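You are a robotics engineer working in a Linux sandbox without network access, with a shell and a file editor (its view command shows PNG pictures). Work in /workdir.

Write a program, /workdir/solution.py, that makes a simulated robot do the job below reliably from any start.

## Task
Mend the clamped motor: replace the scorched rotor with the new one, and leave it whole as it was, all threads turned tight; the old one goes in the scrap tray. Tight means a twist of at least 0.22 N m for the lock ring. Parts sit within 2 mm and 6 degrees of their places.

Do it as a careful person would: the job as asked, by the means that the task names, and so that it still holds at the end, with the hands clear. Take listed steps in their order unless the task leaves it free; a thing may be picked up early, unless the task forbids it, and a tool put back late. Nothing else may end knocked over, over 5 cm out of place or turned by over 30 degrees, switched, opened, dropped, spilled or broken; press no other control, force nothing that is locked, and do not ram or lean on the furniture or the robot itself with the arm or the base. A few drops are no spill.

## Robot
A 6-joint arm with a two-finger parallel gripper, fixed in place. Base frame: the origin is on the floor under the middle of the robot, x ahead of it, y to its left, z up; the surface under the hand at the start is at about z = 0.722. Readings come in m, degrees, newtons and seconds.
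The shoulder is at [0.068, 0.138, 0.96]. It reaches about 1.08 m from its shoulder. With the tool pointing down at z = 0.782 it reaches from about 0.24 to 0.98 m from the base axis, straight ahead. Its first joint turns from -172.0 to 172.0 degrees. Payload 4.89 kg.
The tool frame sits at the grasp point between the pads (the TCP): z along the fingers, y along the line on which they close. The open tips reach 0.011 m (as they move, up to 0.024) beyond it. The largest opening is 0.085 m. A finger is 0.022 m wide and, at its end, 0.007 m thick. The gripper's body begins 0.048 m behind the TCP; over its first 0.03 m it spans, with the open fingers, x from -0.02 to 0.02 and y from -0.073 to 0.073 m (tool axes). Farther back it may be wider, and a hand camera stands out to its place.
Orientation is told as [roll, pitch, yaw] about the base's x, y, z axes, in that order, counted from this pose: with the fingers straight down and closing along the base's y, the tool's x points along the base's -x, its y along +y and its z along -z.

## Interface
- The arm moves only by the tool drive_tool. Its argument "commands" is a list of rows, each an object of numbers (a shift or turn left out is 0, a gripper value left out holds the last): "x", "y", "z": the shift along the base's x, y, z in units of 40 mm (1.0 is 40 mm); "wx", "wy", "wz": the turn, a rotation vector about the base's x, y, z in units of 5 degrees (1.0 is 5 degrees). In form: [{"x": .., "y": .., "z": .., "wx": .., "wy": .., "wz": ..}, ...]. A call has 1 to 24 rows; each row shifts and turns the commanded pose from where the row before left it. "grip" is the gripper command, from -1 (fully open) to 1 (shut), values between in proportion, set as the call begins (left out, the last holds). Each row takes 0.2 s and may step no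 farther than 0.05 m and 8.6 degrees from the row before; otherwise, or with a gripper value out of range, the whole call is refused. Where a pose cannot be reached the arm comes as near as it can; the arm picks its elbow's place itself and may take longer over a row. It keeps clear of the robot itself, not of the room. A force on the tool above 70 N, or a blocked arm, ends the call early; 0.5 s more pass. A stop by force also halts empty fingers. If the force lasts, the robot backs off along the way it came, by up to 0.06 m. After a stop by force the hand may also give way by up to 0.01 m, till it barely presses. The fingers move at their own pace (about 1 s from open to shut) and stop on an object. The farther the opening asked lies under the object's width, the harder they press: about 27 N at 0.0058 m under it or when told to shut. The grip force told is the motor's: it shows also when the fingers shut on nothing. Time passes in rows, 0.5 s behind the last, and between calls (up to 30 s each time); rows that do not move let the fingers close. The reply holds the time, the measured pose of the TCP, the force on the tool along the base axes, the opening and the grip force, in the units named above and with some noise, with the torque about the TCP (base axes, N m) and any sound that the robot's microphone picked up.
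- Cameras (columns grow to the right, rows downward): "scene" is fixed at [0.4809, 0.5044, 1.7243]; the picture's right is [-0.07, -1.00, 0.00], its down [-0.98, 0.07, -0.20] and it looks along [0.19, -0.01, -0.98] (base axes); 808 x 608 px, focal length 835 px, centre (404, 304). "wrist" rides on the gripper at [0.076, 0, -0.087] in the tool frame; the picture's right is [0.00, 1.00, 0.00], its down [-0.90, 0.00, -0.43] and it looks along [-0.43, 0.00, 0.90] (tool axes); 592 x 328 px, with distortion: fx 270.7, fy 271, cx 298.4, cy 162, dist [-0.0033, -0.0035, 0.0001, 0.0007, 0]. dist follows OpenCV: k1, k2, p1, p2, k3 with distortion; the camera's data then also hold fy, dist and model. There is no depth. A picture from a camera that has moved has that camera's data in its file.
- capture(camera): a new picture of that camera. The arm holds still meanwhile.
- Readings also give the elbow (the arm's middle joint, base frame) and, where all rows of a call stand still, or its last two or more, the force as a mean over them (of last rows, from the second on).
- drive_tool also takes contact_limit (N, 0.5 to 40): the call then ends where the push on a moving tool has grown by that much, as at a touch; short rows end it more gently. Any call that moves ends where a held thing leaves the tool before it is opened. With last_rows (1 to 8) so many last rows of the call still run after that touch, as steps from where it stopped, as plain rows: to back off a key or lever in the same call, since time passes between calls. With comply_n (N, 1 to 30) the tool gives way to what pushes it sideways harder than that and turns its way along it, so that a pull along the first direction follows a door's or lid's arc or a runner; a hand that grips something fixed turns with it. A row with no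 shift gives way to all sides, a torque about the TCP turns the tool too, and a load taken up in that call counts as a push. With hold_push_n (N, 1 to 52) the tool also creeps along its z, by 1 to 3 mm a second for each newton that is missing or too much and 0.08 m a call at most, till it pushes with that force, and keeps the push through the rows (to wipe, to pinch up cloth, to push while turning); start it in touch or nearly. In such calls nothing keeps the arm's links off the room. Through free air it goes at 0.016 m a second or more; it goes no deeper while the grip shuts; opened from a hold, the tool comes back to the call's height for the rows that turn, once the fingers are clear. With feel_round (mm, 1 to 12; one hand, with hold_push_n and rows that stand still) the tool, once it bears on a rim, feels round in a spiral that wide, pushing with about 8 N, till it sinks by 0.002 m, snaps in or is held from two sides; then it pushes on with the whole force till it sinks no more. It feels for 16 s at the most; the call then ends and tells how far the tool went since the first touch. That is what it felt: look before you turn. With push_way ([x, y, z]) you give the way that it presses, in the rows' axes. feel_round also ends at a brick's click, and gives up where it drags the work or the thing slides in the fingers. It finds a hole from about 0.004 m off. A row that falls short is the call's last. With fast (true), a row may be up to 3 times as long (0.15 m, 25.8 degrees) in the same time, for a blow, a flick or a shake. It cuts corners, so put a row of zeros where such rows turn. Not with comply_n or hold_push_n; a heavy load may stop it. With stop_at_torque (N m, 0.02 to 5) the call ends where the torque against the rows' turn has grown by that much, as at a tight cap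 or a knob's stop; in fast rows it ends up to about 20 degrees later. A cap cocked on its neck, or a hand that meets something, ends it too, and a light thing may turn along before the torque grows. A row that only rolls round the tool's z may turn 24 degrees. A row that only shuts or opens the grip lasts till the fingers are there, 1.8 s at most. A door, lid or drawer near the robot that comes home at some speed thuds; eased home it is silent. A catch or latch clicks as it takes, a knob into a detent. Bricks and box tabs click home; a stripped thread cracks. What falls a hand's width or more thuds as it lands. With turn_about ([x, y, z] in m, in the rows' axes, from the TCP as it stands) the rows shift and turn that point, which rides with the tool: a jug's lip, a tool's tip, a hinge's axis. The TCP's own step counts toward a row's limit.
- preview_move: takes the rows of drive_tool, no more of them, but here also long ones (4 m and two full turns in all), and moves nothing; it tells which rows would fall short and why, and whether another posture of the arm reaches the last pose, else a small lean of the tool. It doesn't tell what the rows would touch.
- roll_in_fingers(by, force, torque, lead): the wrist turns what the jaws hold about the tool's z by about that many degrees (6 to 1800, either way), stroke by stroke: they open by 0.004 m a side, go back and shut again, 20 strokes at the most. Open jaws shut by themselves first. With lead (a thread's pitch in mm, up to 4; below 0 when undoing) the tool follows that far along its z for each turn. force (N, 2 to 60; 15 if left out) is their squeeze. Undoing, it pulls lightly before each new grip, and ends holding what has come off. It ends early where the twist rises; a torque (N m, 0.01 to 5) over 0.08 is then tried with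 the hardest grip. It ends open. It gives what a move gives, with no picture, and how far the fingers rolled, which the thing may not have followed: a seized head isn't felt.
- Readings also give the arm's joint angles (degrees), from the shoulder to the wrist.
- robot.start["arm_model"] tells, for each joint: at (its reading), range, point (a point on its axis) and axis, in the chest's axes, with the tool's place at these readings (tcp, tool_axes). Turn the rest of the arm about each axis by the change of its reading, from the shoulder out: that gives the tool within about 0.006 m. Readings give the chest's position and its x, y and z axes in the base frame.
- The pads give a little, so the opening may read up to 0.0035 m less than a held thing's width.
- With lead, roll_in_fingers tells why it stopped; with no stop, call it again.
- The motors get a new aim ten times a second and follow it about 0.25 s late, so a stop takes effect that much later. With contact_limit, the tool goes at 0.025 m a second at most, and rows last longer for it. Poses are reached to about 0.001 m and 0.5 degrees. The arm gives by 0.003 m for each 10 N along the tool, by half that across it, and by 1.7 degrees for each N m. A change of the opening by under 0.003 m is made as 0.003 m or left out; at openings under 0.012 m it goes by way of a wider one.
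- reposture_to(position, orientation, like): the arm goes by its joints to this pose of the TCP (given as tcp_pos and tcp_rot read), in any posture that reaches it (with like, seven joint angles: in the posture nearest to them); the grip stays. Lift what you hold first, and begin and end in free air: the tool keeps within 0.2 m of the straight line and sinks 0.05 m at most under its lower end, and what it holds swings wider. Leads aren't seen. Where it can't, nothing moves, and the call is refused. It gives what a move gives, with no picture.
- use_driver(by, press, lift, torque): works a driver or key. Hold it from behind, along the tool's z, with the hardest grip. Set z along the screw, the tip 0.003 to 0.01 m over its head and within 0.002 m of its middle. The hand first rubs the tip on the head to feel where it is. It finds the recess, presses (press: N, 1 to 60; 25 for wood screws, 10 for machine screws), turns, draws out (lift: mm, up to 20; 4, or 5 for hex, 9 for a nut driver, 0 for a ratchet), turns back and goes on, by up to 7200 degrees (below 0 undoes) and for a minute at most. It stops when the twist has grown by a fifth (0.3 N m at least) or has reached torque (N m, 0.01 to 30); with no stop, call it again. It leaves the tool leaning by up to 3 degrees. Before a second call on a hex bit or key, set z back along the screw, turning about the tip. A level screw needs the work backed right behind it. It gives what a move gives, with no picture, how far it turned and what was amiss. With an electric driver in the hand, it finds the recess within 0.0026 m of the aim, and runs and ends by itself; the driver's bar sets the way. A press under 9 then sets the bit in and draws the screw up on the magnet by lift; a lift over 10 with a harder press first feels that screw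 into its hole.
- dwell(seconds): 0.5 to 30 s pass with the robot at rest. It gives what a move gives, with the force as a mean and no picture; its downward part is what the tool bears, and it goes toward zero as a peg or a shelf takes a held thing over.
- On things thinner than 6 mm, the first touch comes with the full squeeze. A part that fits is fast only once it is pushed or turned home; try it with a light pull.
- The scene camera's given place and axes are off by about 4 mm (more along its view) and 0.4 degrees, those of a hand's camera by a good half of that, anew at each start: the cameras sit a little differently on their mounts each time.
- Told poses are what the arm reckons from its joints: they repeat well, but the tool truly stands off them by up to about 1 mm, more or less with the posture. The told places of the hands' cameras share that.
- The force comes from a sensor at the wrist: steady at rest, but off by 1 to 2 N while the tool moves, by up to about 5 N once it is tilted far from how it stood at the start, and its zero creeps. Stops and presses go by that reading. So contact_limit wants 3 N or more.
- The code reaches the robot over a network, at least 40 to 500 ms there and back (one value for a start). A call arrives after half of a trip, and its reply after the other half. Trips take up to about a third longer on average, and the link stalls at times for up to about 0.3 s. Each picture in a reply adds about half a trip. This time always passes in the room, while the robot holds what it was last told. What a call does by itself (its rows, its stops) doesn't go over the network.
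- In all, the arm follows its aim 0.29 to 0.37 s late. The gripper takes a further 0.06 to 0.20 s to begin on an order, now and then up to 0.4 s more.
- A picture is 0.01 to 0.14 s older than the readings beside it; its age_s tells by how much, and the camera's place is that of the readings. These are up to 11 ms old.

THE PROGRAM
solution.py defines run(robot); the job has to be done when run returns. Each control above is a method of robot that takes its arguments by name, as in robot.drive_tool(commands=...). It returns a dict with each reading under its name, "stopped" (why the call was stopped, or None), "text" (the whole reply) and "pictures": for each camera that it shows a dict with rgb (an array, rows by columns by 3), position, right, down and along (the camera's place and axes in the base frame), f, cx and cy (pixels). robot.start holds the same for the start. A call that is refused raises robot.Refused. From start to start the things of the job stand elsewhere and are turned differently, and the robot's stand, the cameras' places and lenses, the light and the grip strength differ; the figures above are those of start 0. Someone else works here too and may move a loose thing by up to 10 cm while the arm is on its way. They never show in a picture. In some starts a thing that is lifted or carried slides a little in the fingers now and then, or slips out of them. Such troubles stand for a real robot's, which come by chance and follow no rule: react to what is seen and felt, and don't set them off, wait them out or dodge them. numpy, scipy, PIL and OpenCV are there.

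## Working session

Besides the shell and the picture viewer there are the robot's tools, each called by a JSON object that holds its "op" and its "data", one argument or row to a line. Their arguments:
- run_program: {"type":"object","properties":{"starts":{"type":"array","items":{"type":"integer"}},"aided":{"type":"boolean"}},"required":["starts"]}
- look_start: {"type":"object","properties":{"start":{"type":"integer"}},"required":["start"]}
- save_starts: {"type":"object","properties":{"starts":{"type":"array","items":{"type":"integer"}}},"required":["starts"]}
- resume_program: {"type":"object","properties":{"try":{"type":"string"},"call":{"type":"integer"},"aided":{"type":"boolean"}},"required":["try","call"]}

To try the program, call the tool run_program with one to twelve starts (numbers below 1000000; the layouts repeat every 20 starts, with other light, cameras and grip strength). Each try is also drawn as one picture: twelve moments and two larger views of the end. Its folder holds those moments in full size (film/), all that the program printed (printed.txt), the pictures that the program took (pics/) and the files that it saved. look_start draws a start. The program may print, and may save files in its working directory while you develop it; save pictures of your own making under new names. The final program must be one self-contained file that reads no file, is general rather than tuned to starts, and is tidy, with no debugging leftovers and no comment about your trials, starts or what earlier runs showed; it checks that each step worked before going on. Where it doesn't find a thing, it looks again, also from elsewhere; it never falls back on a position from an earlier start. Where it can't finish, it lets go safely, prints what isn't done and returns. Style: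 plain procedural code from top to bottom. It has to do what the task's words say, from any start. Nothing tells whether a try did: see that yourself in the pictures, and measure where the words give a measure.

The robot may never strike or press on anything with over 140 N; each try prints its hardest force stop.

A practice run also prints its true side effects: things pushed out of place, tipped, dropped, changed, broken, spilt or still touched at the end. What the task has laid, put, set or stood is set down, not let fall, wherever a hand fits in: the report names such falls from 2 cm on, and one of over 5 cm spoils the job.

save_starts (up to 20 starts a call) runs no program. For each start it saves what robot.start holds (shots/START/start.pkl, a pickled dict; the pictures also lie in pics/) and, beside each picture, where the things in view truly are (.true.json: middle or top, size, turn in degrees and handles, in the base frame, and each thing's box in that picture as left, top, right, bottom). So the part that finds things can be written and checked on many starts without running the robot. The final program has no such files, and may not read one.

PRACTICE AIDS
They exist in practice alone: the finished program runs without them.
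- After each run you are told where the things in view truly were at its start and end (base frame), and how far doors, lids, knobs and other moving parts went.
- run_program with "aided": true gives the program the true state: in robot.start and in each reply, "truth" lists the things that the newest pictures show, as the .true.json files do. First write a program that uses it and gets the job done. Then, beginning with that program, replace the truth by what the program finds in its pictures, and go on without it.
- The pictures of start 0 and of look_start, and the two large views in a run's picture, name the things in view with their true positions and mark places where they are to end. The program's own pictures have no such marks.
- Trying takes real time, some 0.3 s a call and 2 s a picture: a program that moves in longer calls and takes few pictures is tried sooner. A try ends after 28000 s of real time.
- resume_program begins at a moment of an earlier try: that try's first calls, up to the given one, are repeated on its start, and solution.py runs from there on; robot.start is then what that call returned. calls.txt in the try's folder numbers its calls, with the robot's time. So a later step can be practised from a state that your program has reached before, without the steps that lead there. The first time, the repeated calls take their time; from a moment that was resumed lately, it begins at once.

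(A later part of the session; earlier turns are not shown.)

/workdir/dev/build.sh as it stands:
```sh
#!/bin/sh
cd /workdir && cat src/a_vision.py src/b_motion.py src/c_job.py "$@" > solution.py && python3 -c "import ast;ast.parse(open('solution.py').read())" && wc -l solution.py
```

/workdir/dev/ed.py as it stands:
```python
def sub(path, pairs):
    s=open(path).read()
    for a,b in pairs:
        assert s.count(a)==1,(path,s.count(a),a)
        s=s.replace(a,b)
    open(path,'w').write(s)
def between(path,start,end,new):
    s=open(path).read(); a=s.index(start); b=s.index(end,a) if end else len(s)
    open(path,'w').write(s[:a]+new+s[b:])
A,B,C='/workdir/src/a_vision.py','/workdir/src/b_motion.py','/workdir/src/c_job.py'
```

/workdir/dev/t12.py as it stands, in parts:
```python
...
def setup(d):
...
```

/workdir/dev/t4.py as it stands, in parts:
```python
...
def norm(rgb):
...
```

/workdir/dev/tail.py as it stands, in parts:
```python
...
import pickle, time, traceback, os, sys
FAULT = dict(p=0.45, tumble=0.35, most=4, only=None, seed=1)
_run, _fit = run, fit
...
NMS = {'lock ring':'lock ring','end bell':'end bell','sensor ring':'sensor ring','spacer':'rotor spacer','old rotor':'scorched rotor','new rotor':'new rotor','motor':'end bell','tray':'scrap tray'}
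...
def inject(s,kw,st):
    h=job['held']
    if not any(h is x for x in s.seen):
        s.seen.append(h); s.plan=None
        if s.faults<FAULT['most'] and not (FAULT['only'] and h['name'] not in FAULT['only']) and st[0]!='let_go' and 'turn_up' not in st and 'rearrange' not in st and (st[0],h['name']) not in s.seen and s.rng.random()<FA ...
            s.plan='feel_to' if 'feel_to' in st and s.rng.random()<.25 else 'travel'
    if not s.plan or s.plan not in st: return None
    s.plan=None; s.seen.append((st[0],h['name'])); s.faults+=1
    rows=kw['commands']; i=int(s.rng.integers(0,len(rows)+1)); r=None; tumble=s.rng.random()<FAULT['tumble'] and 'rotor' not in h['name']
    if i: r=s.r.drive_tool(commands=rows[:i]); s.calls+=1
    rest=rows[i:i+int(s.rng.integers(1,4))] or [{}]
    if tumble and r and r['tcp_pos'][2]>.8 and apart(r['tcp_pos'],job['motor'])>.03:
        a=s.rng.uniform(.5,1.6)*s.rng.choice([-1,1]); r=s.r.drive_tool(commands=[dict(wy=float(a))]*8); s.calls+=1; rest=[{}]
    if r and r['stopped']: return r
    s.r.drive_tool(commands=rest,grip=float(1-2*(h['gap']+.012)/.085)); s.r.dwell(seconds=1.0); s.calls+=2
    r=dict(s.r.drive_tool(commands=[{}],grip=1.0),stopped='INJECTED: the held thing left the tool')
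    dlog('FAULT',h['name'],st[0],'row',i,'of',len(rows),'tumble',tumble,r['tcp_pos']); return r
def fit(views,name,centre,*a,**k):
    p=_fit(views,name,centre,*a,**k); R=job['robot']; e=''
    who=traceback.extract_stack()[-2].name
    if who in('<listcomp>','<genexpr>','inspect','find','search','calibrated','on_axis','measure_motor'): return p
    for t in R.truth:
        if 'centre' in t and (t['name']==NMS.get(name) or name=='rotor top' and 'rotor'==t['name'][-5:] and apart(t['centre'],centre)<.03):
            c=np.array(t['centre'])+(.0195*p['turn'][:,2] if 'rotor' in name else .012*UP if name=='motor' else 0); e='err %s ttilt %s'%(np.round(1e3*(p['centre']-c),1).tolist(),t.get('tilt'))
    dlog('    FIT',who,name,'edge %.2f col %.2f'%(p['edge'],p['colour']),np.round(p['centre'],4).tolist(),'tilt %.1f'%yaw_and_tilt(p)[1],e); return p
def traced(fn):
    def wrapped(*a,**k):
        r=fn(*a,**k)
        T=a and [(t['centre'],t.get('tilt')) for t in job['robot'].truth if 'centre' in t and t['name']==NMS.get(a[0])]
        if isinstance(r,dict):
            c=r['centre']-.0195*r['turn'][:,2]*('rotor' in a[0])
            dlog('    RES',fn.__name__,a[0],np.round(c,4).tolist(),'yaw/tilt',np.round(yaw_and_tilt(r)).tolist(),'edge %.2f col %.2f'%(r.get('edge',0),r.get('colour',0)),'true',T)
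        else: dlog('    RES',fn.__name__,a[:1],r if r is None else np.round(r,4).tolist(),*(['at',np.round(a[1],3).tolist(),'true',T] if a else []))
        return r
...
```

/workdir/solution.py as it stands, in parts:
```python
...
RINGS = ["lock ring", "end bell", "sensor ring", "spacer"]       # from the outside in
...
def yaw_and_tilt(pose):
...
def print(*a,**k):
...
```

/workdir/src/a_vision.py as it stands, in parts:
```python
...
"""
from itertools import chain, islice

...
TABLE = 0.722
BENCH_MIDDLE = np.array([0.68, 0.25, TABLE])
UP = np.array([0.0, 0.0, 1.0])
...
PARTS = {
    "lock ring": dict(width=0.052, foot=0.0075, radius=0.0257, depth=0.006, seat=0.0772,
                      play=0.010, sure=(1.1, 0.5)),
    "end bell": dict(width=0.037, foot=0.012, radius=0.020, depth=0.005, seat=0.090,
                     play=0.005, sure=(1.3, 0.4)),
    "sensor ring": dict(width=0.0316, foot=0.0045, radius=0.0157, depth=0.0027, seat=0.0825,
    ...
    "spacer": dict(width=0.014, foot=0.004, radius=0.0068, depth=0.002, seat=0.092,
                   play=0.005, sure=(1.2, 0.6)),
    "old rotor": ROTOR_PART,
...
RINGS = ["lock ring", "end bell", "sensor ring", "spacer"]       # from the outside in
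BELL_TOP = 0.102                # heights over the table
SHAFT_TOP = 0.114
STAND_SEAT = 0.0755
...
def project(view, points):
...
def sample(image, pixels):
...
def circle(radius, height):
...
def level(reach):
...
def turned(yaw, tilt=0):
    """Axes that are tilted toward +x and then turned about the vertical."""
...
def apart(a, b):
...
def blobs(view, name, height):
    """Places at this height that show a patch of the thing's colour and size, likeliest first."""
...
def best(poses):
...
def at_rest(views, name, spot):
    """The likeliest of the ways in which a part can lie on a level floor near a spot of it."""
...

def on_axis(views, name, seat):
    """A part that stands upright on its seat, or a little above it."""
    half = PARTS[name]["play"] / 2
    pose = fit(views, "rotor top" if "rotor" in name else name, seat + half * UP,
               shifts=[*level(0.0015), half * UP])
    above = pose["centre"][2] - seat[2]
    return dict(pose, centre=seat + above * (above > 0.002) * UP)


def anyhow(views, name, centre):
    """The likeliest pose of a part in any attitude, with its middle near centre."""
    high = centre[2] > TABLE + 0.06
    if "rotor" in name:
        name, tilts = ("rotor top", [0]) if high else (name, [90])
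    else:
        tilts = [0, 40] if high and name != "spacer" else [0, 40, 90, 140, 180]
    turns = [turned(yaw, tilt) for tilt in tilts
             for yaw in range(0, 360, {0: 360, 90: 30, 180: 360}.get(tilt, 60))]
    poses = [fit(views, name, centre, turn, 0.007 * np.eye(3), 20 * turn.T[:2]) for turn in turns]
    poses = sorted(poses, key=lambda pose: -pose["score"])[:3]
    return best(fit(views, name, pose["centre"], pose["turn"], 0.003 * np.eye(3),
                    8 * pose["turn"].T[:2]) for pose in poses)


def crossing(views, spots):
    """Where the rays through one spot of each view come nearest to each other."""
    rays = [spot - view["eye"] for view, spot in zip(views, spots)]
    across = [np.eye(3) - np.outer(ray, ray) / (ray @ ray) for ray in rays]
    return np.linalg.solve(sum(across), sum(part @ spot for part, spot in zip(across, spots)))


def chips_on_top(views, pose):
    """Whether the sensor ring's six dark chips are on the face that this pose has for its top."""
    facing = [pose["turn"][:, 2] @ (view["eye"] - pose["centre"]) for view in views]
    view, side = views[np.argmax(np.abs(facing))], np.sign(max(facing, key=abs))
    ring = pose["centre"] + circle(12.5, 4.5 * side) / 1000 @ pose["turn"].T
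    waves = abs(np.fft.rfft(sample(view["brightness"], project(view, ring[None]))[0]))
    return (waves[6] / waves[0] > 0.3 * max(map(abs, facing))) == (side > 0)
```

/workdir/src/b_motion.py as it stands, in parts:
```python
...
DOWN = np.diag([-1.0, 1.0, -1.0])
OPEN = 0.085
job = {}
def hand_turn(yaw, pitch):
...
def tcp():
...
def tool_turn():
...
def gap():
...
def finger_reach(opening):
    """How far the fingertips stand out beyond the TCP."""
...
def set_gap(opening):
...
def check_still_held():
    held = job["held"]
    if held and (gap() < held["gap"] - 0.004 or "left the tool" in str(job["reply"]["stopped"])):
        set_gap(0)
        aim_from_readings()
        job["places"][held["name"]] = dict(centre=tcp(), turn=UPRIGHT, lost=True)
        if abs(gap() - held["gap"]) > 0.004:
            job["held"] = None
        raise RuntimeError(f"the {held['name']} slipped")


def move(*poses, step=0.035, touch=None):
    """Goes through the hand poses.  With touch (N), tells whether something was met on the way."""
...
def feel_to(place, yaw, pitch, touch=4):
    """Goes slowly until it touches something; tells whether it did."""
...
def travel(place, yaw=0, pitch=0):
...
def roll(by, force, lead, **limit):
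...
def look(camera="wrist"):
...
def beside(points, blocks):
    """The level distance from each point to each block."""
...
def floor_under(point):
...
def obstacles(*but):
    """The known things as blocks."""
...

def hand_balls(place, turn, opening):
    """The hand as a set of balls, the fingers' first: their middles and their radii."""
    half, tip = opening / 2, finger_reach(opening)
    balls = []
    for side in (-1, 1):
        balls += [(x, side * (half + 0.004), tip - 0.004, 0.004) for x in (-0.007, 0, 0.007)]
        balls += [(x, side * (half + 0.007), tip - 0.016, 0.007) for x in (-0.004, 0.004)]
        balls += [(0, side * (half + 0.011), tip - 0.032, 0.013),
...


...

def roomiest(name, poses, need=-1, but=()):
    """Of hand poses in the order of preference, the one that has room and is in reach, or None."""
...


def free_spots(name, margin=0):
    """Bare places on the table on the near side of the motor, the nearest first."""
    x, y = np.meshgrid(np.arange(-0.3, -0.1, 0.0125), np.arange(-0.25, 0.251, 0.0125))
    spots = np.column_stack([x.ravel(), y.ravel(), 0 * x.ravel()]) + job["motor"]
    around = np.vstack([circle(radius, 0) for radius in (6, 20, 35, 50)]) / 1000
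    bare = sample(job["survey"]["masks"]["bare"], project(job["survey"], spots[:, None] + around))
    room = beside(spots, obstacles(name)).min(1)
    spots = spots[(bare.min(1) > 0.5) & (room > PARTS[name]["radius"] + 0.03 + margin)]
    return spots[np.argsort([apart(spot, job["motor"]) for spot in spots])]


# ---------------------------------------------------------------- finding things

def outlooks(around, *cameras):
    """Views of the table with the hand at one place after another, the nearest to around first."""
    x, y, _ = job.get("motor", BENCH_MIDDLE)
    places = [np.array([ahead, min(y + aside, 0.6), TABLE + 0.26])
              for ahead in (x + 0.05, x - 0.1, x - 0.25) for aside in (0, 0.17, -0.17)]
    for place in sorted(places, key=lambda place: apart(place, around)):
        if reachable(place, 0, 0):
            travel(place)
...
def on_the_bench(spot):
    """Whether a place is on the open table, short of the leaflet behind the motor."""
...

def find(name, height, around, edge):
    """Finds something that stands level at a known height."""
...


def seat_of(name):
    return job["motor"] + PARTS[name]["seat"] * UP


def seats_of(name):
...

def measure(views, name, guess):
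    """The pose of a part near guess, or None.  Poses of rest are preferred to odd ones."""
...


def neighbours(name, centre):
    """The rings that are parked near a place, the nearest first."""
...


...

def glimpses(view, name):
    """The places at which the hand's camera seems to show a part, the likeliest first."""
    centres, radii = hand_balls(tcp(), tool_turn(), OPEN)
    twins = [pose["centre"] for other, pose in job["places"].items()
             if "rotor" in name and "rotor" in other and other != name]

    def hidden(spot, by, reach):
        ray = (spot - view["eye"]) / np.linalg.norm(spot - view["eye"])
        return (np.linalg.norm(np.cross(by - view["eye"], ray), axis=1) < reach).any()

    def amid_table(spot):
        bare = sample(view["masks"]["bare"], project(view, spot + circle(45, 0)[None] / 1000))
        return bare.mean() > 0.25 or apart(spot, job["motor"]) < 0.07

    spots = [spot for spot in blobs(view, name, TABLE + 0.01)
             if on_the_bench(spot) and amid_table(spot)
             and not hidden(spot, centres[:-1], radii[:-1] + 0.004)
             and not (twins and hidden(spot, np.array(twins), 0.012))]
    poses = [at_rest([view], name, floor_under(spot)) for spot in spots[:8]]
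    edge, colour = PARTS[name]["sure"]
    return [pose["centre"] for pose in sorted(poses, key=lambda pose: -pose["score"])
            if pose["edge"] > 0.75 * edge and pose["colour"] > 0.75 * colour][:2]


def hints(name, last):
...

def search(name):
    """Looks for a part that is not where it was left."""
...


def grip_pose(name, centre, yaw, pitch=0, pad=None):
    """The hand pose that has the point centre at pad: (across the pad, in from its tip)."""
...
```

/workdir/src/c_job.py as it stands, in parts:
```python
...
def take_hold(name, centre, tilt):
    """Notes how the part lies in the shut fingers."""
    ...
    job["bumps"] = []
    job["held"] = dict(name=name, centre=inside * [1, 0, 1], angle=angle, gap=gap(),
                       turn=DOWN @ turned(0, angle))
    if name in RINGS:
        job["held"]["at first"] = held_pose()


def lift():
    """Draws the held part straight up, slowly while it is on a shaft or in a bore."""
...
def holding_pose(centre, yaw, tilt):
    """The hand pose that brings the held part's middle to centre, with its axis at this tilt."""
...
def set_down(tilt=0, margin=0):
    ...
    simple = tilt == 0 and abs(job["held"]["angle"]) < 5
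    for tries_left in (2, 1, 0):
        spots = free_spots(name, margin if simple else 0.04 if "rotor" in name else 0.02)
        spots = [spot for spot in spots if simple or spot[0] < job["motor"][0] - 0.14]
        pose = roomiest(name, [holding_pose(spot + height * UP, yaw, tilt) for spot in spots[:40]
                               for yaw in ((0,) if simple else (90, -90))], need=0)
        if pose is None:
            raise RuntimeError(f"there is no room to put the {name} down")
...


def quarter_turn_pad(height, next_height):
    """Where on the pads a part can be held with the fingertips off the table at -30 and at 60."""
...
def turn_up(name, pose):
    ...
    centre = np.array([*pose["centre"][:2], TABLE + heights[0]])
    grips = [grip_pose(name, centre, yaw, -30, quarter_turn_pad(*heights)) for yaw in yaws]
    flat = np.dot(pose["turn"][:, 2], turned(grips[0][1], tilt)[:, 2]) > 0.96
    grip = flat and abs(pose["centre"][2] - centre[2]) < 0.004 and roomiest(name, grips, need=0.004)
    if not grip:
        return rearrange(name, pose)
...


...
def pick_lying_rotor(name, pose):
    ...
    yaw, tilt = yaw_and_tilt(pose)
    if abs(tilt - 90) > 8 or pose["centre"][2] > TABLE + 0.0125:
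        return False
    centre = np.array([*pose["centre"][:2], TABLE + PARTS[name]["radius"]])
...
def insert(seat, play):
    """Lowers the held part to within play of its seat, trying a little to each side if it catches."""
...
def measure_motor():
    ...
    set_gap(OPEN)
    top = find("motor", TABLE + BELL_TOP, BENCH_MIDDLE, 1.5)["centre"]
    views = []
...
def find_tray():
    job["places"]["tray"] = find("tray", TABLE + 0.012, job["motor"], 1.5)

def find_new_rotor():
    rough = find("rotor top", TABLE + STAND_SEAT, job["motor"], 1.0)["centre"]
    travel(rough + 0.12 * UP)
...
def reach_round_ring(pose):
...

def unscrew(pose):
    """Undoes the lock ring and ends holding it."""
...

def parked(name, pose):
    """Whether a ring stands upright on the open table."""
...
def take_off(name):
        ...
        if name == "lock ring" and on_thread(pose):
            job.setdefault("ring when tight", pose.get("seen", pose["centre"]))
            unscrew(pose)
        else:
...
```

```bash
cd /workdir && rm -rf src_023 && cp -r src src_023 && cat > dev/e24.py <<'EOF'
import sys; sys.path.insert(0,'/workdir/dev')
from ed import *
sub(A,[("from itertools import chain, islice","from itertools import chain, islice, product"),
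("""                   play=0.005, sure=(1.2, 0.6)),""","""                   play=0.005, sure=(1.35, 0.6)),"""),
("""BELL_TOP = 0.102 ""","""LOOKALIKES = {"spacer": "end bell", "old rotor": "new rotor", "new rotor": "old rotor"}
BELL_TOP = 0.102 """),
])
between(A,"def on_axis(","def anyhow(",'''def on_axis(views, name, seat):
    """How well the views show a part standing upright on this seat."""
    pose = fit(views, "rotor top" if "rotor" in name else name, seat,
               shifts=[*level(0.0015), 0.001 * UP])
    return dict(pose, centre=seat)


''')
between(A,"def crossing(","def chips_on_top(",'''def crossing(views, spots):
    """Where the rays through one spot of each view come nearest to each other, and how near."""
    rays = [spot - view["eye"] for view, spot in zip(views, spots)]
    across = [np.eye(3) - np.outer(ray, ray) / (ray @ ray) for ray in rays]
    centre = np.linalg.solve(sum(across), sum(part @ spot for part, spot in zip(across, spots)))
    return centre, np.linalg.norm(across[0] @ (centre - spots[0]))


def in_line(view, spot, balls):
    """Whether the ray through a spot meets any of the balls (x, y, z, radius)."""
    ray = (spot - view["eye"]) / np.linalg.norm(spot - view["eye"])
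    return (np.linalg.norm(np.cross(balls[:, :3] - view["eye"], ray), axis=1) < balls[:, 3]).any()


''')
sub(B,[("""    if held and (gap() < held["gap"] - 0.004 or "left""","""    if held and (gap() < held["least gap"] or "left"""),
("""        if abs(gap() - held["gap"]) > 0.004:
""","""        if gap() < held["least gap"]:
"""),
])
between(B,"def hand_balls(","def roomiest(",'''def finger_balls(place, turn, opening):
    """The fingers and their knuckles as a set of balls (x, y, z, radius)."""
    half, tip = opening / 2, finger_reach(opening)
    balls = [(x, half + 0.004, tip - 0.004, 0.004) for x in (-0.007, 0, 0.007)]
    balls += [(x, half + 0.007, tip - 0.016, 0.007) for x in (-0.004, 0.004)]
    balls += [(0, half + 0.011, tip - 0.032, 0.013), (0, half + 0.018, tip - 0.053, 0.017),
              (0, 0.052, -0.065, 0.022)]
    return np.array([[*place + turn @ [x, side * y, z], radius]
                     for x, y, z, radius in balls for side in (-1, 1)])


def wrist_balls(place, turn):
    """The gripper's body, its camera and the three wrist joints as a set of balls."""
    aside = turned(np.degrees(np.arctan2(place[1], place[0])) - 10)[:, 1]
    link = np.cross(aside, turn[:, 2])
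    joint = place - 0.242 * turn[:, 2] + 0.1 * link / np.linalg.norm(link)
    balls = [(0, -0.08, 0.035), (0, -0.13, 0.045), (0, -0.19, 0.05), (0, -0.242, 0.06),
             (0.076, -0.095, 0.03)]
    return np.array([[*place + turn @ [x, 0, z], radius] for x, z, radius in balls]
                    + [[*joint, 0.065], [*joint - 0.127 * aside, 0.065]])


def clearance(place, yaw, pitch, opening, things):
    """The least distance between the hand and the things, or between the wrist and the table."""
    wrist = wrist_balls(place, hand_turn(yaw, pitch))
    balls = np.vstack([finger_balls(place, hand_turn(yaw, pitch), opening), wrist])
    above = balls[:, 2:3] - things[:, -1]
    room = np.hypot(beside(balls, things).clip(0), above.clip(0)) - balls[:, 3:]
    return min(room.min(), (wrist[:, 2] - wrist[:, 3]).min() - TABLE - 0.01)


''')
between(B,"def free_spots(","# ---------------------------------------------------------------- finding",'''def free_spots(name, margin=0):
    """Bare places on the table before the motor: near ones first, off the way to the tray."""
    x, y = np.meshgrid(np.arange(-0.3, -0.1, 0.0125), np.arange(-0.25, 0.251, 0.0125))
    spots = np.column_stack([x.ravel(), y.ravel(), 0 * x.ravel()]) + job["motor"]
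    around = np.vstack([circle(radius, 0) for radius in (6, 20, 35, 50)]) / 1000
    bare = sample(job["survey"]["masks"]["bare"], project(job["survey"], spots[:, None] + around))
    room = beside(spots, obstacles(name)).min(1)
    spots = spots[(bare.min(1) > 0.5) & (room > PARTS[name]["radius"] + 0.03 + margin)]
    way = np.linspace(job["motor"], job["places"]["tray"]["centre"], 20)
    distances = np.linalg.norm(spots[:, None, :2] - way[:, :2], axis=2)
    return spots[np.argsort(distances[:, 0] + 1.5 * (0.08 - distances.min(1)).clip(0))]


def in_the_open(centre):
    """Whether a place is before the motor, where the hand may lean."""
    x, y, _ = centre - job["motor"]
    return x < -0.08 and abs(y) < 0.27


''')
between(B,"def find(name","def seat_of(",'''def spotted(view, name, edge):
    """The motor, the tray or the new rotor in its stand as one view shows it, or None."""
    height = TABLE + {"motor": BELL_TOP, "tray": 0.012, "rotor top": STAND_SEAT}[name]
    poses = [fit([view], name, spot, turned(yaw), level(0.02), [25 * UP] * (name == "tray"))
             for spot in blobs(view, name, height)[:6]
             if name != "rotor top" or (on_the_bench(spot) and apart(spot, job["motor"]) > 0.05)
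             for yaw in ((0, 45, 90, 135) if name == "tray" else (0,))]
    poses = [pose for pose in poses if pose["colour"] > 0.8 and pose["edge"] > edge]
    return best(poses) if poses else None


def find(name, edge):
    """Looks with the fixed camera first, then with both from one place after another."""
    around = job.get("motor", BENCH_MIDDLE)
    for view in chain([look("scene")], outlooks(around, "wrist", "scene")):
        pose = spotted(view, name, edge)
        if pose:
            return pose
    raise RuntimeError(f"the {name} was not found")


''')
between(B,"def measure(views","def neighbours(",'''def patches(view, name, height):
    """Places that show a part's colour, without the other rotor or the bell's pale bearing."""
    spots = blobs(view, name, height)
    if name not in LOOKALIKES:
        return spots
    twin = job["places"][LOOKALIKES[name]]
    middle = twin["centre"] + 0.012 * (name == "spacer") * twin["turn"][:, 2]
    return [spot for spot in spots if not in_line(view, spot, np.array([[*middle, 0.01]]))]


def measure(views, name, guess):
    """The pose of a part near guess, or None.  Poses of rest are preferred to odd ones."""
    spots = [[spot for spot in patches(view, name, guess[2])
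              if apart(spot, guess) < PARTS[name]["radius"] + 0.025][:3] for view in views]
    centres = [centre for centre, miss in (crossing(views, pair) for pair in product(*spots))
               if miss < 0.002 + 0.25 * PARTS[name]["radius"] and -0.005 < centre[2] - TABLE < 0.13]
    poses = [at_rest(views, name, floor_under(centre))
             for centre in [guess] + centres[:2] if centre[2] < TABLE + 0.06]
    poses += [on_axis(views, name, seat) for seat in seats_of(name) if apart(seat, guess) < 0.03]
    poses += [dict(odd, score=odd["score"] - 0.3)
              for odd in (anyhow(views, name, centre) for centre in centres[:3])]
    edge, colour = PARTS[name]["sure"]
    poses = [pose for pose in poses if pose["edge"] > edge and pose["colour"] > colour]
    if not poses:
        return None
    pose = best(poses)
    if (name == "spacer" and pose["turn"][2, 2] < 0
            or name == "sensor ring" and not chips_on_top(views, pose)):
        pose["turn"] = pose["turn"] @ DOWN
    return pose


''')
between(B,"def glimpses(","def search(",'''def glimpses(view, name):
    """The places at which the hand's camera seems to show a part, the likeliest first."""
    fingers = finger_balls(tcp(), tool_turn(), OPEN) + [0, 0, 0, 0.004]
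    poses = []
    for spot in patches(view, name, TABLE + 0.01):
        bare = sample(view["masks"]["bare"], project(view, spot + circle(45, 0)[None] / 1000))
        if (len(poses) < 8 and on_the_bench(spot) and not in_line(view, spot, fingers)
                and (bare.mean() > 0.25 or apart(spot, job["motor"]) < 0.07)):
            poses.append(at_rest([view], name, floor_under(spot)))
    edge, colour = PARTS[name]["sure"]
    return [pose["centre"] for pose in sorted(poses, key=lambda pose: -pose["score"])
            if pose["edge"] > 0.7 * edge and pose["colour"] > 0.75 * colour][:2]


def hints(name, last):
    """Places where a lost part may be, the likeliest first."""
    yield from (seat for seat in seats_of(name) if apart(seat, last) < 0.06)
    travel(np.array([min(last[0], job["motor"][0]), min(last[1], 0.6), TABLE + 0.22]))
    for view in chain([look()], outlooks(last, "wrist")):
        job["places"]["tray"] = spotted(view, "tray", 1.5) or job["places"]["tray"]
        yield from glimpses(view, name) + seats_of(name)


''')
sub(C,[("""    job["held"] = dict(name=name, centre=inside * [1, 0, 1], angle=angle, gap=gap(),
                       turn=DOWN @ turned(0, angle))
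""","""    job["held"] = dict(name=name, centre=inside * [1, 0, 1], angle=angle,
                       turn=DOWN @ turned(0, angle))
    job["held"]["least gap"] = max(0.002, min(gap(), PARTS[name]["width"]) - 0.004)
"""),
("""    for tries_left in (2, 1, 0):
""","""    yaws = (0,) if simple else (-90, -120, 120) if tilt < 0 and "rotor" in name else (90, 60, -60)
    for tries_left in (2, 1, 0):
"""),
("""        pose = roomiest(name, [holding_pose(spot + height * UP, yaw, tilt) for spot in spots[:40]
                               for yaw in ((0,) if simple else (90, -90))], need=0)
""","""        pose = roomiest(name, [holding_pose(spot + height * UP, yaw, tilt)
                               for spot in spots[:60] for yaw in yaws], need=0)
"""),
("""    grips = [grip_pose(name, centre, yaw, -30, quarter_turn_pad(*heights)) for yaw in yaws]
    flat = np.dot(pose["turn"][:, 2], turned(grips[0][1], tilt)[:, 2]) > 0.96
    grip = flat and abs(pose["centre"][2] - centre[2]) < 0.004 and roomiest(name, grips, need=0.004)
""","""    flange = 0.004 * (name == "end bell")
    pad = quarter_turn_pad(heights[0], heights[1] - flange)
    grips = [grip_pose(name, centre, yaw, -30, pad) for yaw in yaws]
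    flat = (pose["turn"][:, 2] @ turned(grips[0][1], tilt)[:, 2] > 0.96
            and abs(pose["centre"][2] - centre[2]) < 0.004)
    grip = flat and in_the_open(centre) and roomiest(name, grips, need=0.004)
"""),
("""    if abs(tilt - 90) > 8 or pose["centre"][2] > TABLE + 0.0125:
""","""    if abs(tilt - 90) > 8 or pose["centre"][2] > TABLE + 0.0125 or not in_the_open(pose["centre"]):
"""),
("""find("motor", TABLE + BELL_TOP, BENCH_MIDDLE, 1.5)""","""find("motor", 1.5)"""),
("""find("tray", TABLE + 0.012, job["motor"], 1.5)""","""find("tray", 1.5)"""),
("""find("rotor top", TABLE + STAND_SEAT, job["motor"], 1.0)""","""find("rotor top", 1.0)"""),
("""            job.setdefault("ring when tight", pose.get("seen", pose["centre"]))
""",""),
])
between(C,"def unscrew(","def parked(",'''def comes_freely():
    """Shuts the fingers and pulls lightly; tells whether what they hold came along."""
    place, yaw, pitch = job["aim"]
    set_gap(0)
    if not feel_to(place + 0.008 * UP, yaw, pitch, touch=8):
        return True
    move((place, yaw, pitch), step=0.004)
    return False


def unscrew(pose):
    """Undoes the lock ring and ends holding it."""
    reach_round_ring(pose)
    job["places"]["lock ring"]["lost"] = True
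    free = "ring when tight" in job and comes_freely()
    job.setdefault("ring when tight", pose.get("seen", pose["centre"]))
    for _ in range(2):
        free = free or "come off" in roll(-1800, 30, -1.0)
    if not free or abs(gap() - PARTS["lock ring"]["width"]) > 0.003:
        raise RuntimeError("the lock ring has not come off")
    take_hold("lock ring", tcp() + 0.0168 * tool_turn()[:, 2], 0)
    lift()
    move((job["aim"][0], 0, 0))


''')
sub('/workdir/dev/tail.py',[("'calibrated','on_axis','measure_motor')","'calibrated','on_axis','measure_motor','anyhow','at_rest','spotted')"),
("h['gap']+.012","gap()+.012"),
("        T=a and [(t['centre'],t.get('tilt')) for t in job['robot'].truth if 'centre' in t and t['name']==NMS.get(a[0])]","        T=a and [(t['centre'],t.get('tilt')) for t in job['robot'].truth if 'centre' in t and t['name']==NMS.get(a[0])]"),
])
EOF
python3 dev/e24.py && dev/build.sh && cat dev/t12.py && grep -h "roll" runs/*02[23]*/log.txt 2>/dev/null | grep unscrew | awk '{print $NF, $(NF-1), $(NF-2), $(NF-3)}' | sort | uniq -c | sort -rn | head; ls runs | tail -20
```

```text
1280 solution.py
# measure() on all recorded inspect pairs, true and false
import sys; sys.path.insert(0,'dev'); sys.path.insert(0,'.')
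from ds import *
import solution as S
from multiprocessing import Pool
def setup(d):
    S.job.update(motor=d['motor'],stand=d['stand'],places=d['places'],clamp=np.eye(3),bumps=[],reply=d,held=d['held'])
def one(c):
    run,ns,name,l=c
    ds=[pic(run,n) for n in ns]; d=ds[1]; setup(d); t=tru(d,name) or tru(ds[0],name)
    tcp=np.array(d['tcp_pos']); g=np.array([*tcp[:2],TABLE+PARTS[name]['foot' if name in RINGS else 'radius']])
    for s in S.seats_of(name):
        if apart(s,g)<.003: g=s
    p=S.measure([x['view'] for x in ds],name,g)
    there=t and apart(t['centre'],g)<.045
    o='%-8s %3d %-11s T%4s '%(run[:3]+'_'+run[9:],ns[0],name,t.get('tilt') if there else '-')
    if p is None: return o+'None'+(' MISSED' if there else '')
    e=np.linalg.norm(1e3*(p['centre']-.0195*p['turn'][:,2]*('rotor' in name)-t['centre'])) if t else 99
    bad=e>3 or (name!='spacer' and abs(yaw_and_tilt(p)[1]-t['tilt'])>8)
    return o+'e%.2f c%.2f t%4.0f err%5.1f %s'%(p['edge'],p['colour'],yaw_and_tilt(p)[1],e,'BAD' if bad else '')
if __name__=='__main__':
    cv2.setNumThreads(1); E=[]; seen={}
    for c in cases(*sys.argv[1:]):
        d=pickle.load(open('runs/%s/%03d.pkl'%(c[0],c[1][1]),'rb')); k=(c[0],c[2],tuple(np.round(np.array(d['tcp_pos'][:2])*40)))
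        if k in seen or 'stand' not in d or d['stand'] is None: continue
        seen[k]=1; E.append(c)
    E.sort(key=lambda c:c[2])
    with Pool(2) as p: out=p.map(one,E,1)
    for i in range(0,len(out),2): print(' | '.join('%-64s'%x for x in out[i:i+2]).rstrip())
     15 -360.0'] rolled: ['fingers held
      5 -890.0'] rolled: ['fingers 0.0653
      3 -890.0'] rolled: ['fingers 0.0648
      2 -900.0'] rolled: ['fingers 0.0653
      2 -900.0'] rolled: ['fingers 0.0649
      2 -880.0'] rolled: ['fingers 0.0651
      2 -880.0'] rolled: ['fingers 0.0646
      1 -880.0'] rolled: ['fingers 0.0547
      1 -721.0'] rolled: ['fingers 0.0648
      1 -720.0'] rolled: ['fingers 0.0547
021_start0
021_start28
021_start5
021_start7
022_start10
022_start11
022_start12
022_start13
022_start14
022_start15
022_start16
022_start17
023_start10
023_start11
023_start12
023_start13
023_start14
023_start15
023_start16
023_start17
```

```bash
cd /workdir && (time OMP_NUM_THREADS=1 python3 dev/t12.py 022 023) 2>&1 | tail -60; grep -h "unscrew/roll" runs/023*/log.txt | cut -c1-230 | head -30
```

```text
022_10    18 end bell    T   - None                              | 022_10   138 end bell    T   0 e2.00 c0.96 t   0 err  1.0
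022_12    17 end bell    T 180 e2.10 c0.99 t 180 err  0.8        | 022_12    40 end bell    T  97 e1.62 c0.55 t  97 err  1.1
022_12    66 end bell    T   - None                              | 022_13    61 end bell    T   - e2.30 c1.00 t   0 err 99.0 BAD
022_17    67 end bell    T   0 e2.39 c0.98 t   0 err  1.3        | 023_11    18 end bell    T   0 e1.69 c1.00 t   0 err  0.7
023_12    17 end bell    T 180 e2.22 c0.99 t 180 err  0.9        | 023_12    21 end bell    T  97 e1.60 c0.56 t  97 err  2.1
023_13    22 end bell    T   - None                              | 023_13    26 end bell    T   - None
023_13    29 end bell    T   0 e1.70 c0.70 t   0 err  0.3        | 023_13    34 end bell    T   0 e2.29 c0.99 t   0 err  0.5
023_14    17 end bell    T   0 e2.32 c0.99 t   0 err  0.7        | 023_15    28 end bell    T 180 e2.14 c0.96 t 180 err  1.8
023_15    32 end bell    T  97 e1.59 c0.47 t  97 err  1.4        | 023_15    89 end bell    T   0 e2.28 c0.99 t   0 err  1.0
023_16    70 end bell    T   0 e2.41 c0.97 t   0 err  0.2        | 022_15    16 lock ring   T 180 e1.74 c0.92 t 180 err  1.7
022_15    53 lock ring   T 180 e1.73 c0.91 t 180 err  1.7        | 022_15    57 lock ring   T  90 e1.76 c0.71 t  90 err  1.4
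023_11    60 lock ring   T   - None                              | 023_11    70 lock ring   T   0 e1.62 c0.94 t   0 err  1.3
023_13    13 lock ring   T   0 e1.41 c0.77 t   0 err  2.9        | 023_15    16 lock ring   T  42 e1.90 c0.99 t  42 err  0.7
023_15    20 lock ring   T   0 e1.70 c0.95 t   0 err  2.3        | 022_11    42 new rotor   T  90 e1.49 c0.71 t  90 err  2.1
022_11    45 new rotor   T  90 e1.40 c0.70 t  90 err  1.8        | 022_16    61 new rotor   T   0 None MISSED
023_11    34 new rotor   T   0 e1.15 c0.96 t   0 err  0.9        | 023_14    41 new rotor   T   0 e1.59 c0.99 t   0 err  0.9
023_17    35 new rotor   T   - None                              | 023_17    38 new rotor   T   - None
023_17    42 new rotor   T  90 e1.44 c0.89 t  90 err  2.1        | 022_14    25 old rotor   T  90 e1.69 c0.90 t  90 err  1.2
022_16    38 old rotor   T  90 e1.71 c0.89 t  90 err  0.5        | 023_10    28 old rotor   T   - None
023_15    53 old rotor   T  90 e1.34 c0.78 t  90 err  4.1 BAD    | 023_15    65 old rotor   T  90 e1.52 c0.83 t  90 err  1.4
023_15    68 old rotor   T  90 e1.57 c0.97 t  90 err  1.2        | 022_11    22 sensor ring T 180 e1.54 c0.90 t 180 err  0.9
022_11    26 sensor ring T  90 e1.62 c0.82 t  90 err  0.4        | 022_13    21 sensor ring T 180 e1.82 c0.85 t 180 err  0.9
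022_13    25 sensor ring T  90 e1.71 c0.84 t  90 err  0.7        | 022_13    47 sensor ring T   0 e1.75 c0.82 t   0 err  0.7
022_17    53 sensor ring T   0 e1.87 c0.90 t   0 err  1.8        | 022_17    57 sensor ring T  90 e1.86 c0.88 t  90 err  2.1
023_12    40 sensor ring T   0 e1.53 c0.63 t   0 err  0.5        | 023_12    81 sensor ring T   0 e1.76 c0.92 t   0 err  1.0
023_13    44 sensor ring T   - None                              | 023_13    52 sensor ring T   0 e1.78 c0.88 t   0 err  0.6
023_15    43 sensor ring T   0 e1.58 c0.64 t   0 err  0.8        | 023_16    21 sensor ring T 180 e1.76 c0.84 t 180 err  0.6
023_16    25 sensor ring T  90 e1.81 c0.85 t  90 err  0.6        | 023_16    29 sensor ring T   0 e1.84 c0.91 t   0 err  0.7
023_17    20 sensor ring T   0 None MISSED                       | 023_17    22 sensor ring T   0 e1.65 c0.60 t   0 err  1.3
022_16    23 spacer      T   0 e1.89 c1.00 t   0 err  0.4        | 022_17    23 spacer      T 180 e2.01 c1.00 t   0 err  2.4
023_11    42 spacer      T   - None                              | 023_11    44 spacer      T   0 e1.63 c1.00 t   0 err  0.8
023_12    48 spacer      T   0 e1.89 c1.00 t   0 err  1.2        | 023_12    61 spacer      T   - None
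023_12    63 spacer      T   - None                              | 023_12    65 spacer      T   - None
023_12    68 spacer      T   - None                              | 023_12    70 spacer      T   - None
023_12    73 spacer      T 180 e1.83 c1.00 t   0 err  1.0        | 023_13    58 spacer      T   0 e1.80 c1.00 t   0 err  0.6
023_14    26 spacer      T   0 e1.98 c1.00 t   0 err  0.6        | 023_14    46 spacer      T  29 None MISSED
023_14    49 spacer      T   - None                              | 023_14    51 spacer      T   - None
023_14    56 spacer      T   - None                              | 023_14    58 spacer      T   - None
023_14    61 spacer      T   - None                              | 023_14    66 spacer      T   - None
023_14    89 spacer      T   - None                              | 023_14    98 spacer      T   - None
023_14   101 spacer      T   - None                              | 023_14   115 spacer      T   0 e1.87 c1.00 t   0 err  1.1
023_16    37 spacer      T   0 e2.00 c1.00 t   0 err  0.6        | 023_16    52 spacer      T 180 e1.88 c0.73 t   0 err  0.2

real	5m0.063s
user	9m31.367s
sys	0m18.226s
41 take_off/unscrew/roll t=125 [0.7859, 0.2993, 0.8175] [-0.1, -0.3, 160.2] F [0.0, 0.0, -0.7] gap 0.0646  ['fingers rolled: -880.0']
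42 take_off/unscrew/roll t=157 [0.7852, 0.2998, 0.8241] [0.2, -0.2, 160.3] F [0.5, 0.1, -0.6] gap 0.0518 it has come off its thread and is still held ['fingers rolled: -360.0']
37 take_off/unscrew/roll t=112 [0.635, 0.4496, 0.8171] [-0.2, -0.4, 179.7] F [-0.5, -1.2, -0.7] gap 0.0649  ['fingers rolled: -900.0']
38 take_off/unscrew/roll t=145 [0.6359, 0.4495, 0.8233] [0.4, -0.5, 179.4] F [0.0, -0.4, -1.0] gap 0.0519 it has come off its thread and is still held ['fingers rolled: -360.0']
32 take_off/unscrew/roll t=121 [0.6848, 0.4001, 0.8185] [-0.3, -0.6, 169.2] F [0.1, 0.4, 1.1] gap 0.0653  ['fingers rolled: -890.0']
33 take_off/unscrew/roll t=154 [0.6853, 0.4005, 0.8248] [0.2, -0.6, 168.9] F [0.9, -0.2, -0.2] gap 0.052 it has come off its thread and is still held ['fingers rolled: -360.0']
32 take_off/unscrew/roll t=114 [0.6345, 0.3996, 0.8178] [-0.5, -0.6, 179.8] F [0.2, 0.0, -0.2] gap 0.0653  ['fingers rolled: -900.0']
33 take_off/unscrew/roll t=147 [0.6345, 0.4, 0.8239] [-0.2, -0.6, 169.9] F [0.1, 0.0, -0.8] gap 0.0521 it has come off its thread and is still held ['fingers rolled: -350.0']
63 take_off/unscrew/roll t=266 [0.6333, 0.3996, 0.8261] [-0.6, 0.1, 179.2] F [-0.2, 0.1, -0.1] gap 0.0648  ['fingers rolled: -721.0']
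64 take_off/unscrew/roll t=292 [0.634, 0.3991, 0.8327] [0.6, -0.8, 16.1] F [0.4, 0.1, 0.1] gap 0.0367 the grip shut on nothing ['fingers rolled: -17.0']
65 take_off/unscrew/roll t=364 [0.6348, 0.3993, 0.8369] [-0.9, 0.5, 175.9] F [0.0, 0.0, -0.2] gap 0.0547  ['fingers rolled: -880.0']
66 take_off/unscrew/roll t=432 [0.634, 0.3993, 0.8406] [-0.8, 0.4, 175.6] F [-0.1, 0.0, 0.0] gap 0.0547  ['fingers rolled: -720.0']
86 take_off/unscrew/roll t=530 [0.632, 0.4004, 0.8261] [0.1, -0.3, 167.5] F [0.2, -0.1, 0.0] gap 0.0653  ['fingers rolled: -711.0']
87 take_off/unscrew/roll t=568 [0.6353, 0.4002, 0.8322] [0.0, 0.1, 56.7] F [0.1, -0.1, -0.1] gap 0.0365 the grip shut on nothing ['fingers rolled: -108.0']
88 take_off/unscrew/roll t=610 [0.6348, 0.3993, 0.8381] [0.3, 0.3, 176.3] F [-0.1, 0.0, -0.6] gap 0.0365 it has come off its thread and is still held ['fingers rolled: -480.0']
32 take_off/unscrew/roll t=116 [0.7849, 0.4498, 0.818] [-0.1, -0.4, 169.8] F [-0.1, 0.4, 0.0] gap 0.0648  ['fingers rolled: -890.0']
33 take_off/unscrew/roll t=150 [0.7849, 0.4502, 0.8242] [0.2, -0.3, 169.4] F [-0.1, 0.7, 0.2] gap 0.0521 it has come off its thread and is still held ['fingers rolled: -360.0']
41 take_off/unscrew/roll t=127 [0.6357, 0.3502, 0.8192] [-0.5, 0.0, 169.8] F [-0.5, 0.6, 0.1] gap 0.0653  ['fingers rolled: -890.0']
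42 take_off/unscrew/roll t=159 [0.6355, 0.3497, 0.8253] [-0.6, -0.1, 169.5] F [-0.1, 0.3, -0.8] gap 0.052 it has come off its thread and is still held ['fingers rolled: -360.0']
36 take_off/unscrew/roll t=122 [0.6358, 0.35, 0.8184] [0.2, -0.1, 170.2] F [0.7, 0.0, -0.7] gap 0.0653  ['fingers rolled: -890.0']
37 take_off/unscrew/roll t=154 [0.6349, 0.3504, 0.8241] [-0.1, 0.1, 170.2] F [0.7, 0.0, -1.1] gap 0.052 it has come off its thread and is still held ['fingers rolled: -360.0']
32 take_off/unscrew/roll t=111 [0.7859, 0.3001, 0.8177] [-1.0, 0.0, 159.6] F [0.1, -0.3, -0.4] gap 0.0651  ['fingers rolled: -880.0']
33 take_off/unscrew/roll t=144 [0.7855, 0.3005, 0.8242] [-0.4, -0.2, 160.0] F [0.3, 0.1, 0.1] gap 0.0519 it has come off its thread and is still held ['fingers rolled: -360.0']
```

```bash
cd /workdir && cat > dev/t13.py <<'EOF'
import sys; sys.path.insert(0,'dev'); sys.path.insert(0,'.')
from ds import *
import solution as S
from t12 import setup
from itertools import product
for run,n,name in [('022_start16',61,'new rotor'),('023_start17',20,'sensor ring'),('023_start14',46,'spacer')]:
    ds=[pic(run,k) for k in (n,n+1)]; d=ds[1]; setup(d); t=tru(d,name) or tru(ds[0],name)
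    views=[x['view'] for x in ds]
    tcp=np.array(d['tcp_pos']); g=np.array([*tcp[:2],TABLE+PARTS[name]['foot' if name in RINGS else 'radius']])
    for s in S.seats_of(name):
        if apart(s,g)<.003: g=s
    print(run,n,name,'guess',g.round(4),'true',t['centre'],t.get('tilt'),'motor',d['motor'].round(4))
    spots=[[s for s in S.patches(v,name,g[2]) if apart(s,g)<PARTS[name]['radius']+.025][:3] for v in views]
    print(np.round(spots[0],4).tolist(),np.round(spots[1],4).tolist())
    for p in product(*spots):
        c,m=S.crossing(views,p); o=S.anyhow(views,name,c); print(c.round(4),round(m,4),'odd',o['centre'].round(4),round(o['edge'],2),round(o['colour'],2))
    o=S.anyhow(views,name,np.array(t['centre'])); print('at truth',o['centre'].round(4),o['edge'],o['colour'],yaw_and_tilt(o))
EOF
OMP_NUM_THREADS=1 python3 dev/t13.py; python3 dev/sheet.py a.png 2 022_start16:61 022_start16:62 023_start17:20 023_start17:21 023_start14:46 023_start14:47
```

```text
022_start16 61 new rotor guess [0.74 0.23 0.73] true [0.715, 0.215, 0.778] 0 motor [0.63 0.35 0.72]
[] [[0.74, 0.208, 0.7318]]
at truth [0.72 0.22 0.79] 0.8210431709209264 0.6378946006298065 (np.float64(119.56318493088718), np.float64(99.62655880339078))
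023_start17 20 sensor ring guess [0.82 0.3  0.73] true [0.785, 0.301, 0.804] 0 motor [0.79 0.3  0.72]
[] []
at truth [0.79 0.3  0.81] 1.586361870168498 0.5535205602645874 (np.float64(-175.18296713416788), np.float64(2.241400818500667))
023_start14 46 spacer guess [0.78 0.45 0.81] true [0.786, 0.451, 0.836] 29 motor [0.78 0.45 0.72]
[[0.786, 0.462, 0.814]] [[0.808, 0.43, 0.814]]
[0.78 0.44 0.86] 0.0026 odd [0.79 0.44 0.85] 1.2 0.9
at truth [0.79 0.45 0.84] 2.0289774166473555 0.8535426557064056 (np.float64(-158.6781025193028), np.float64(145.80528848192705))
```

View /workdir/a.png

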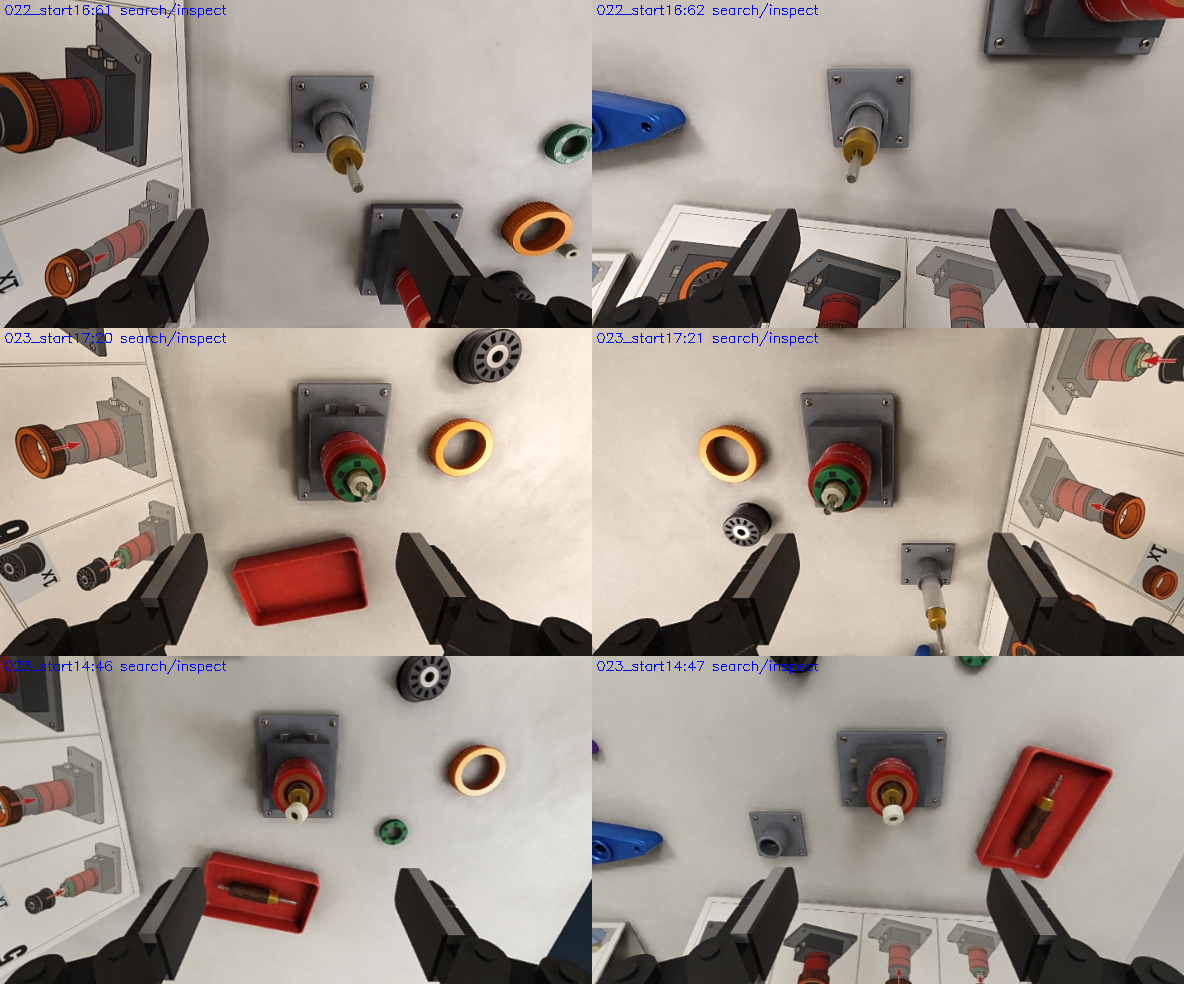

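```bash
cd /workdir && python3 - <<'EOF'
import sys; sys.path.insert(0,'/workdir/dev')
from ed import *
sub(B,[("""    poses = [at_rest(views, name, floor_under(centre))
             for centre in [guess] + centres[:2] if centre[2] < TABLE + 0.06]
""","""    if name == "spacer" and apart(guess, job["motor"]) < 0.03:
        centres.insert(0, job["motor"] + SHAFT_TOP * UP)
    poses = [at_rest(views, name, floor_under(centre))
             for centre in [guess] + centres[:2] if centre[2] < TABLE + 0.06]
""")])
sub('dev/tail.py',[("FAULT = dict(p=0.45, tumble=0.35, most=4, only=None, seed=1)","FAULT = dict(p=0.4, tumble=0.35, most=3, only=None, seed=2)")])
EOF
dev/build.sh dev/tail.py
```

```text
1351 solution.py
```

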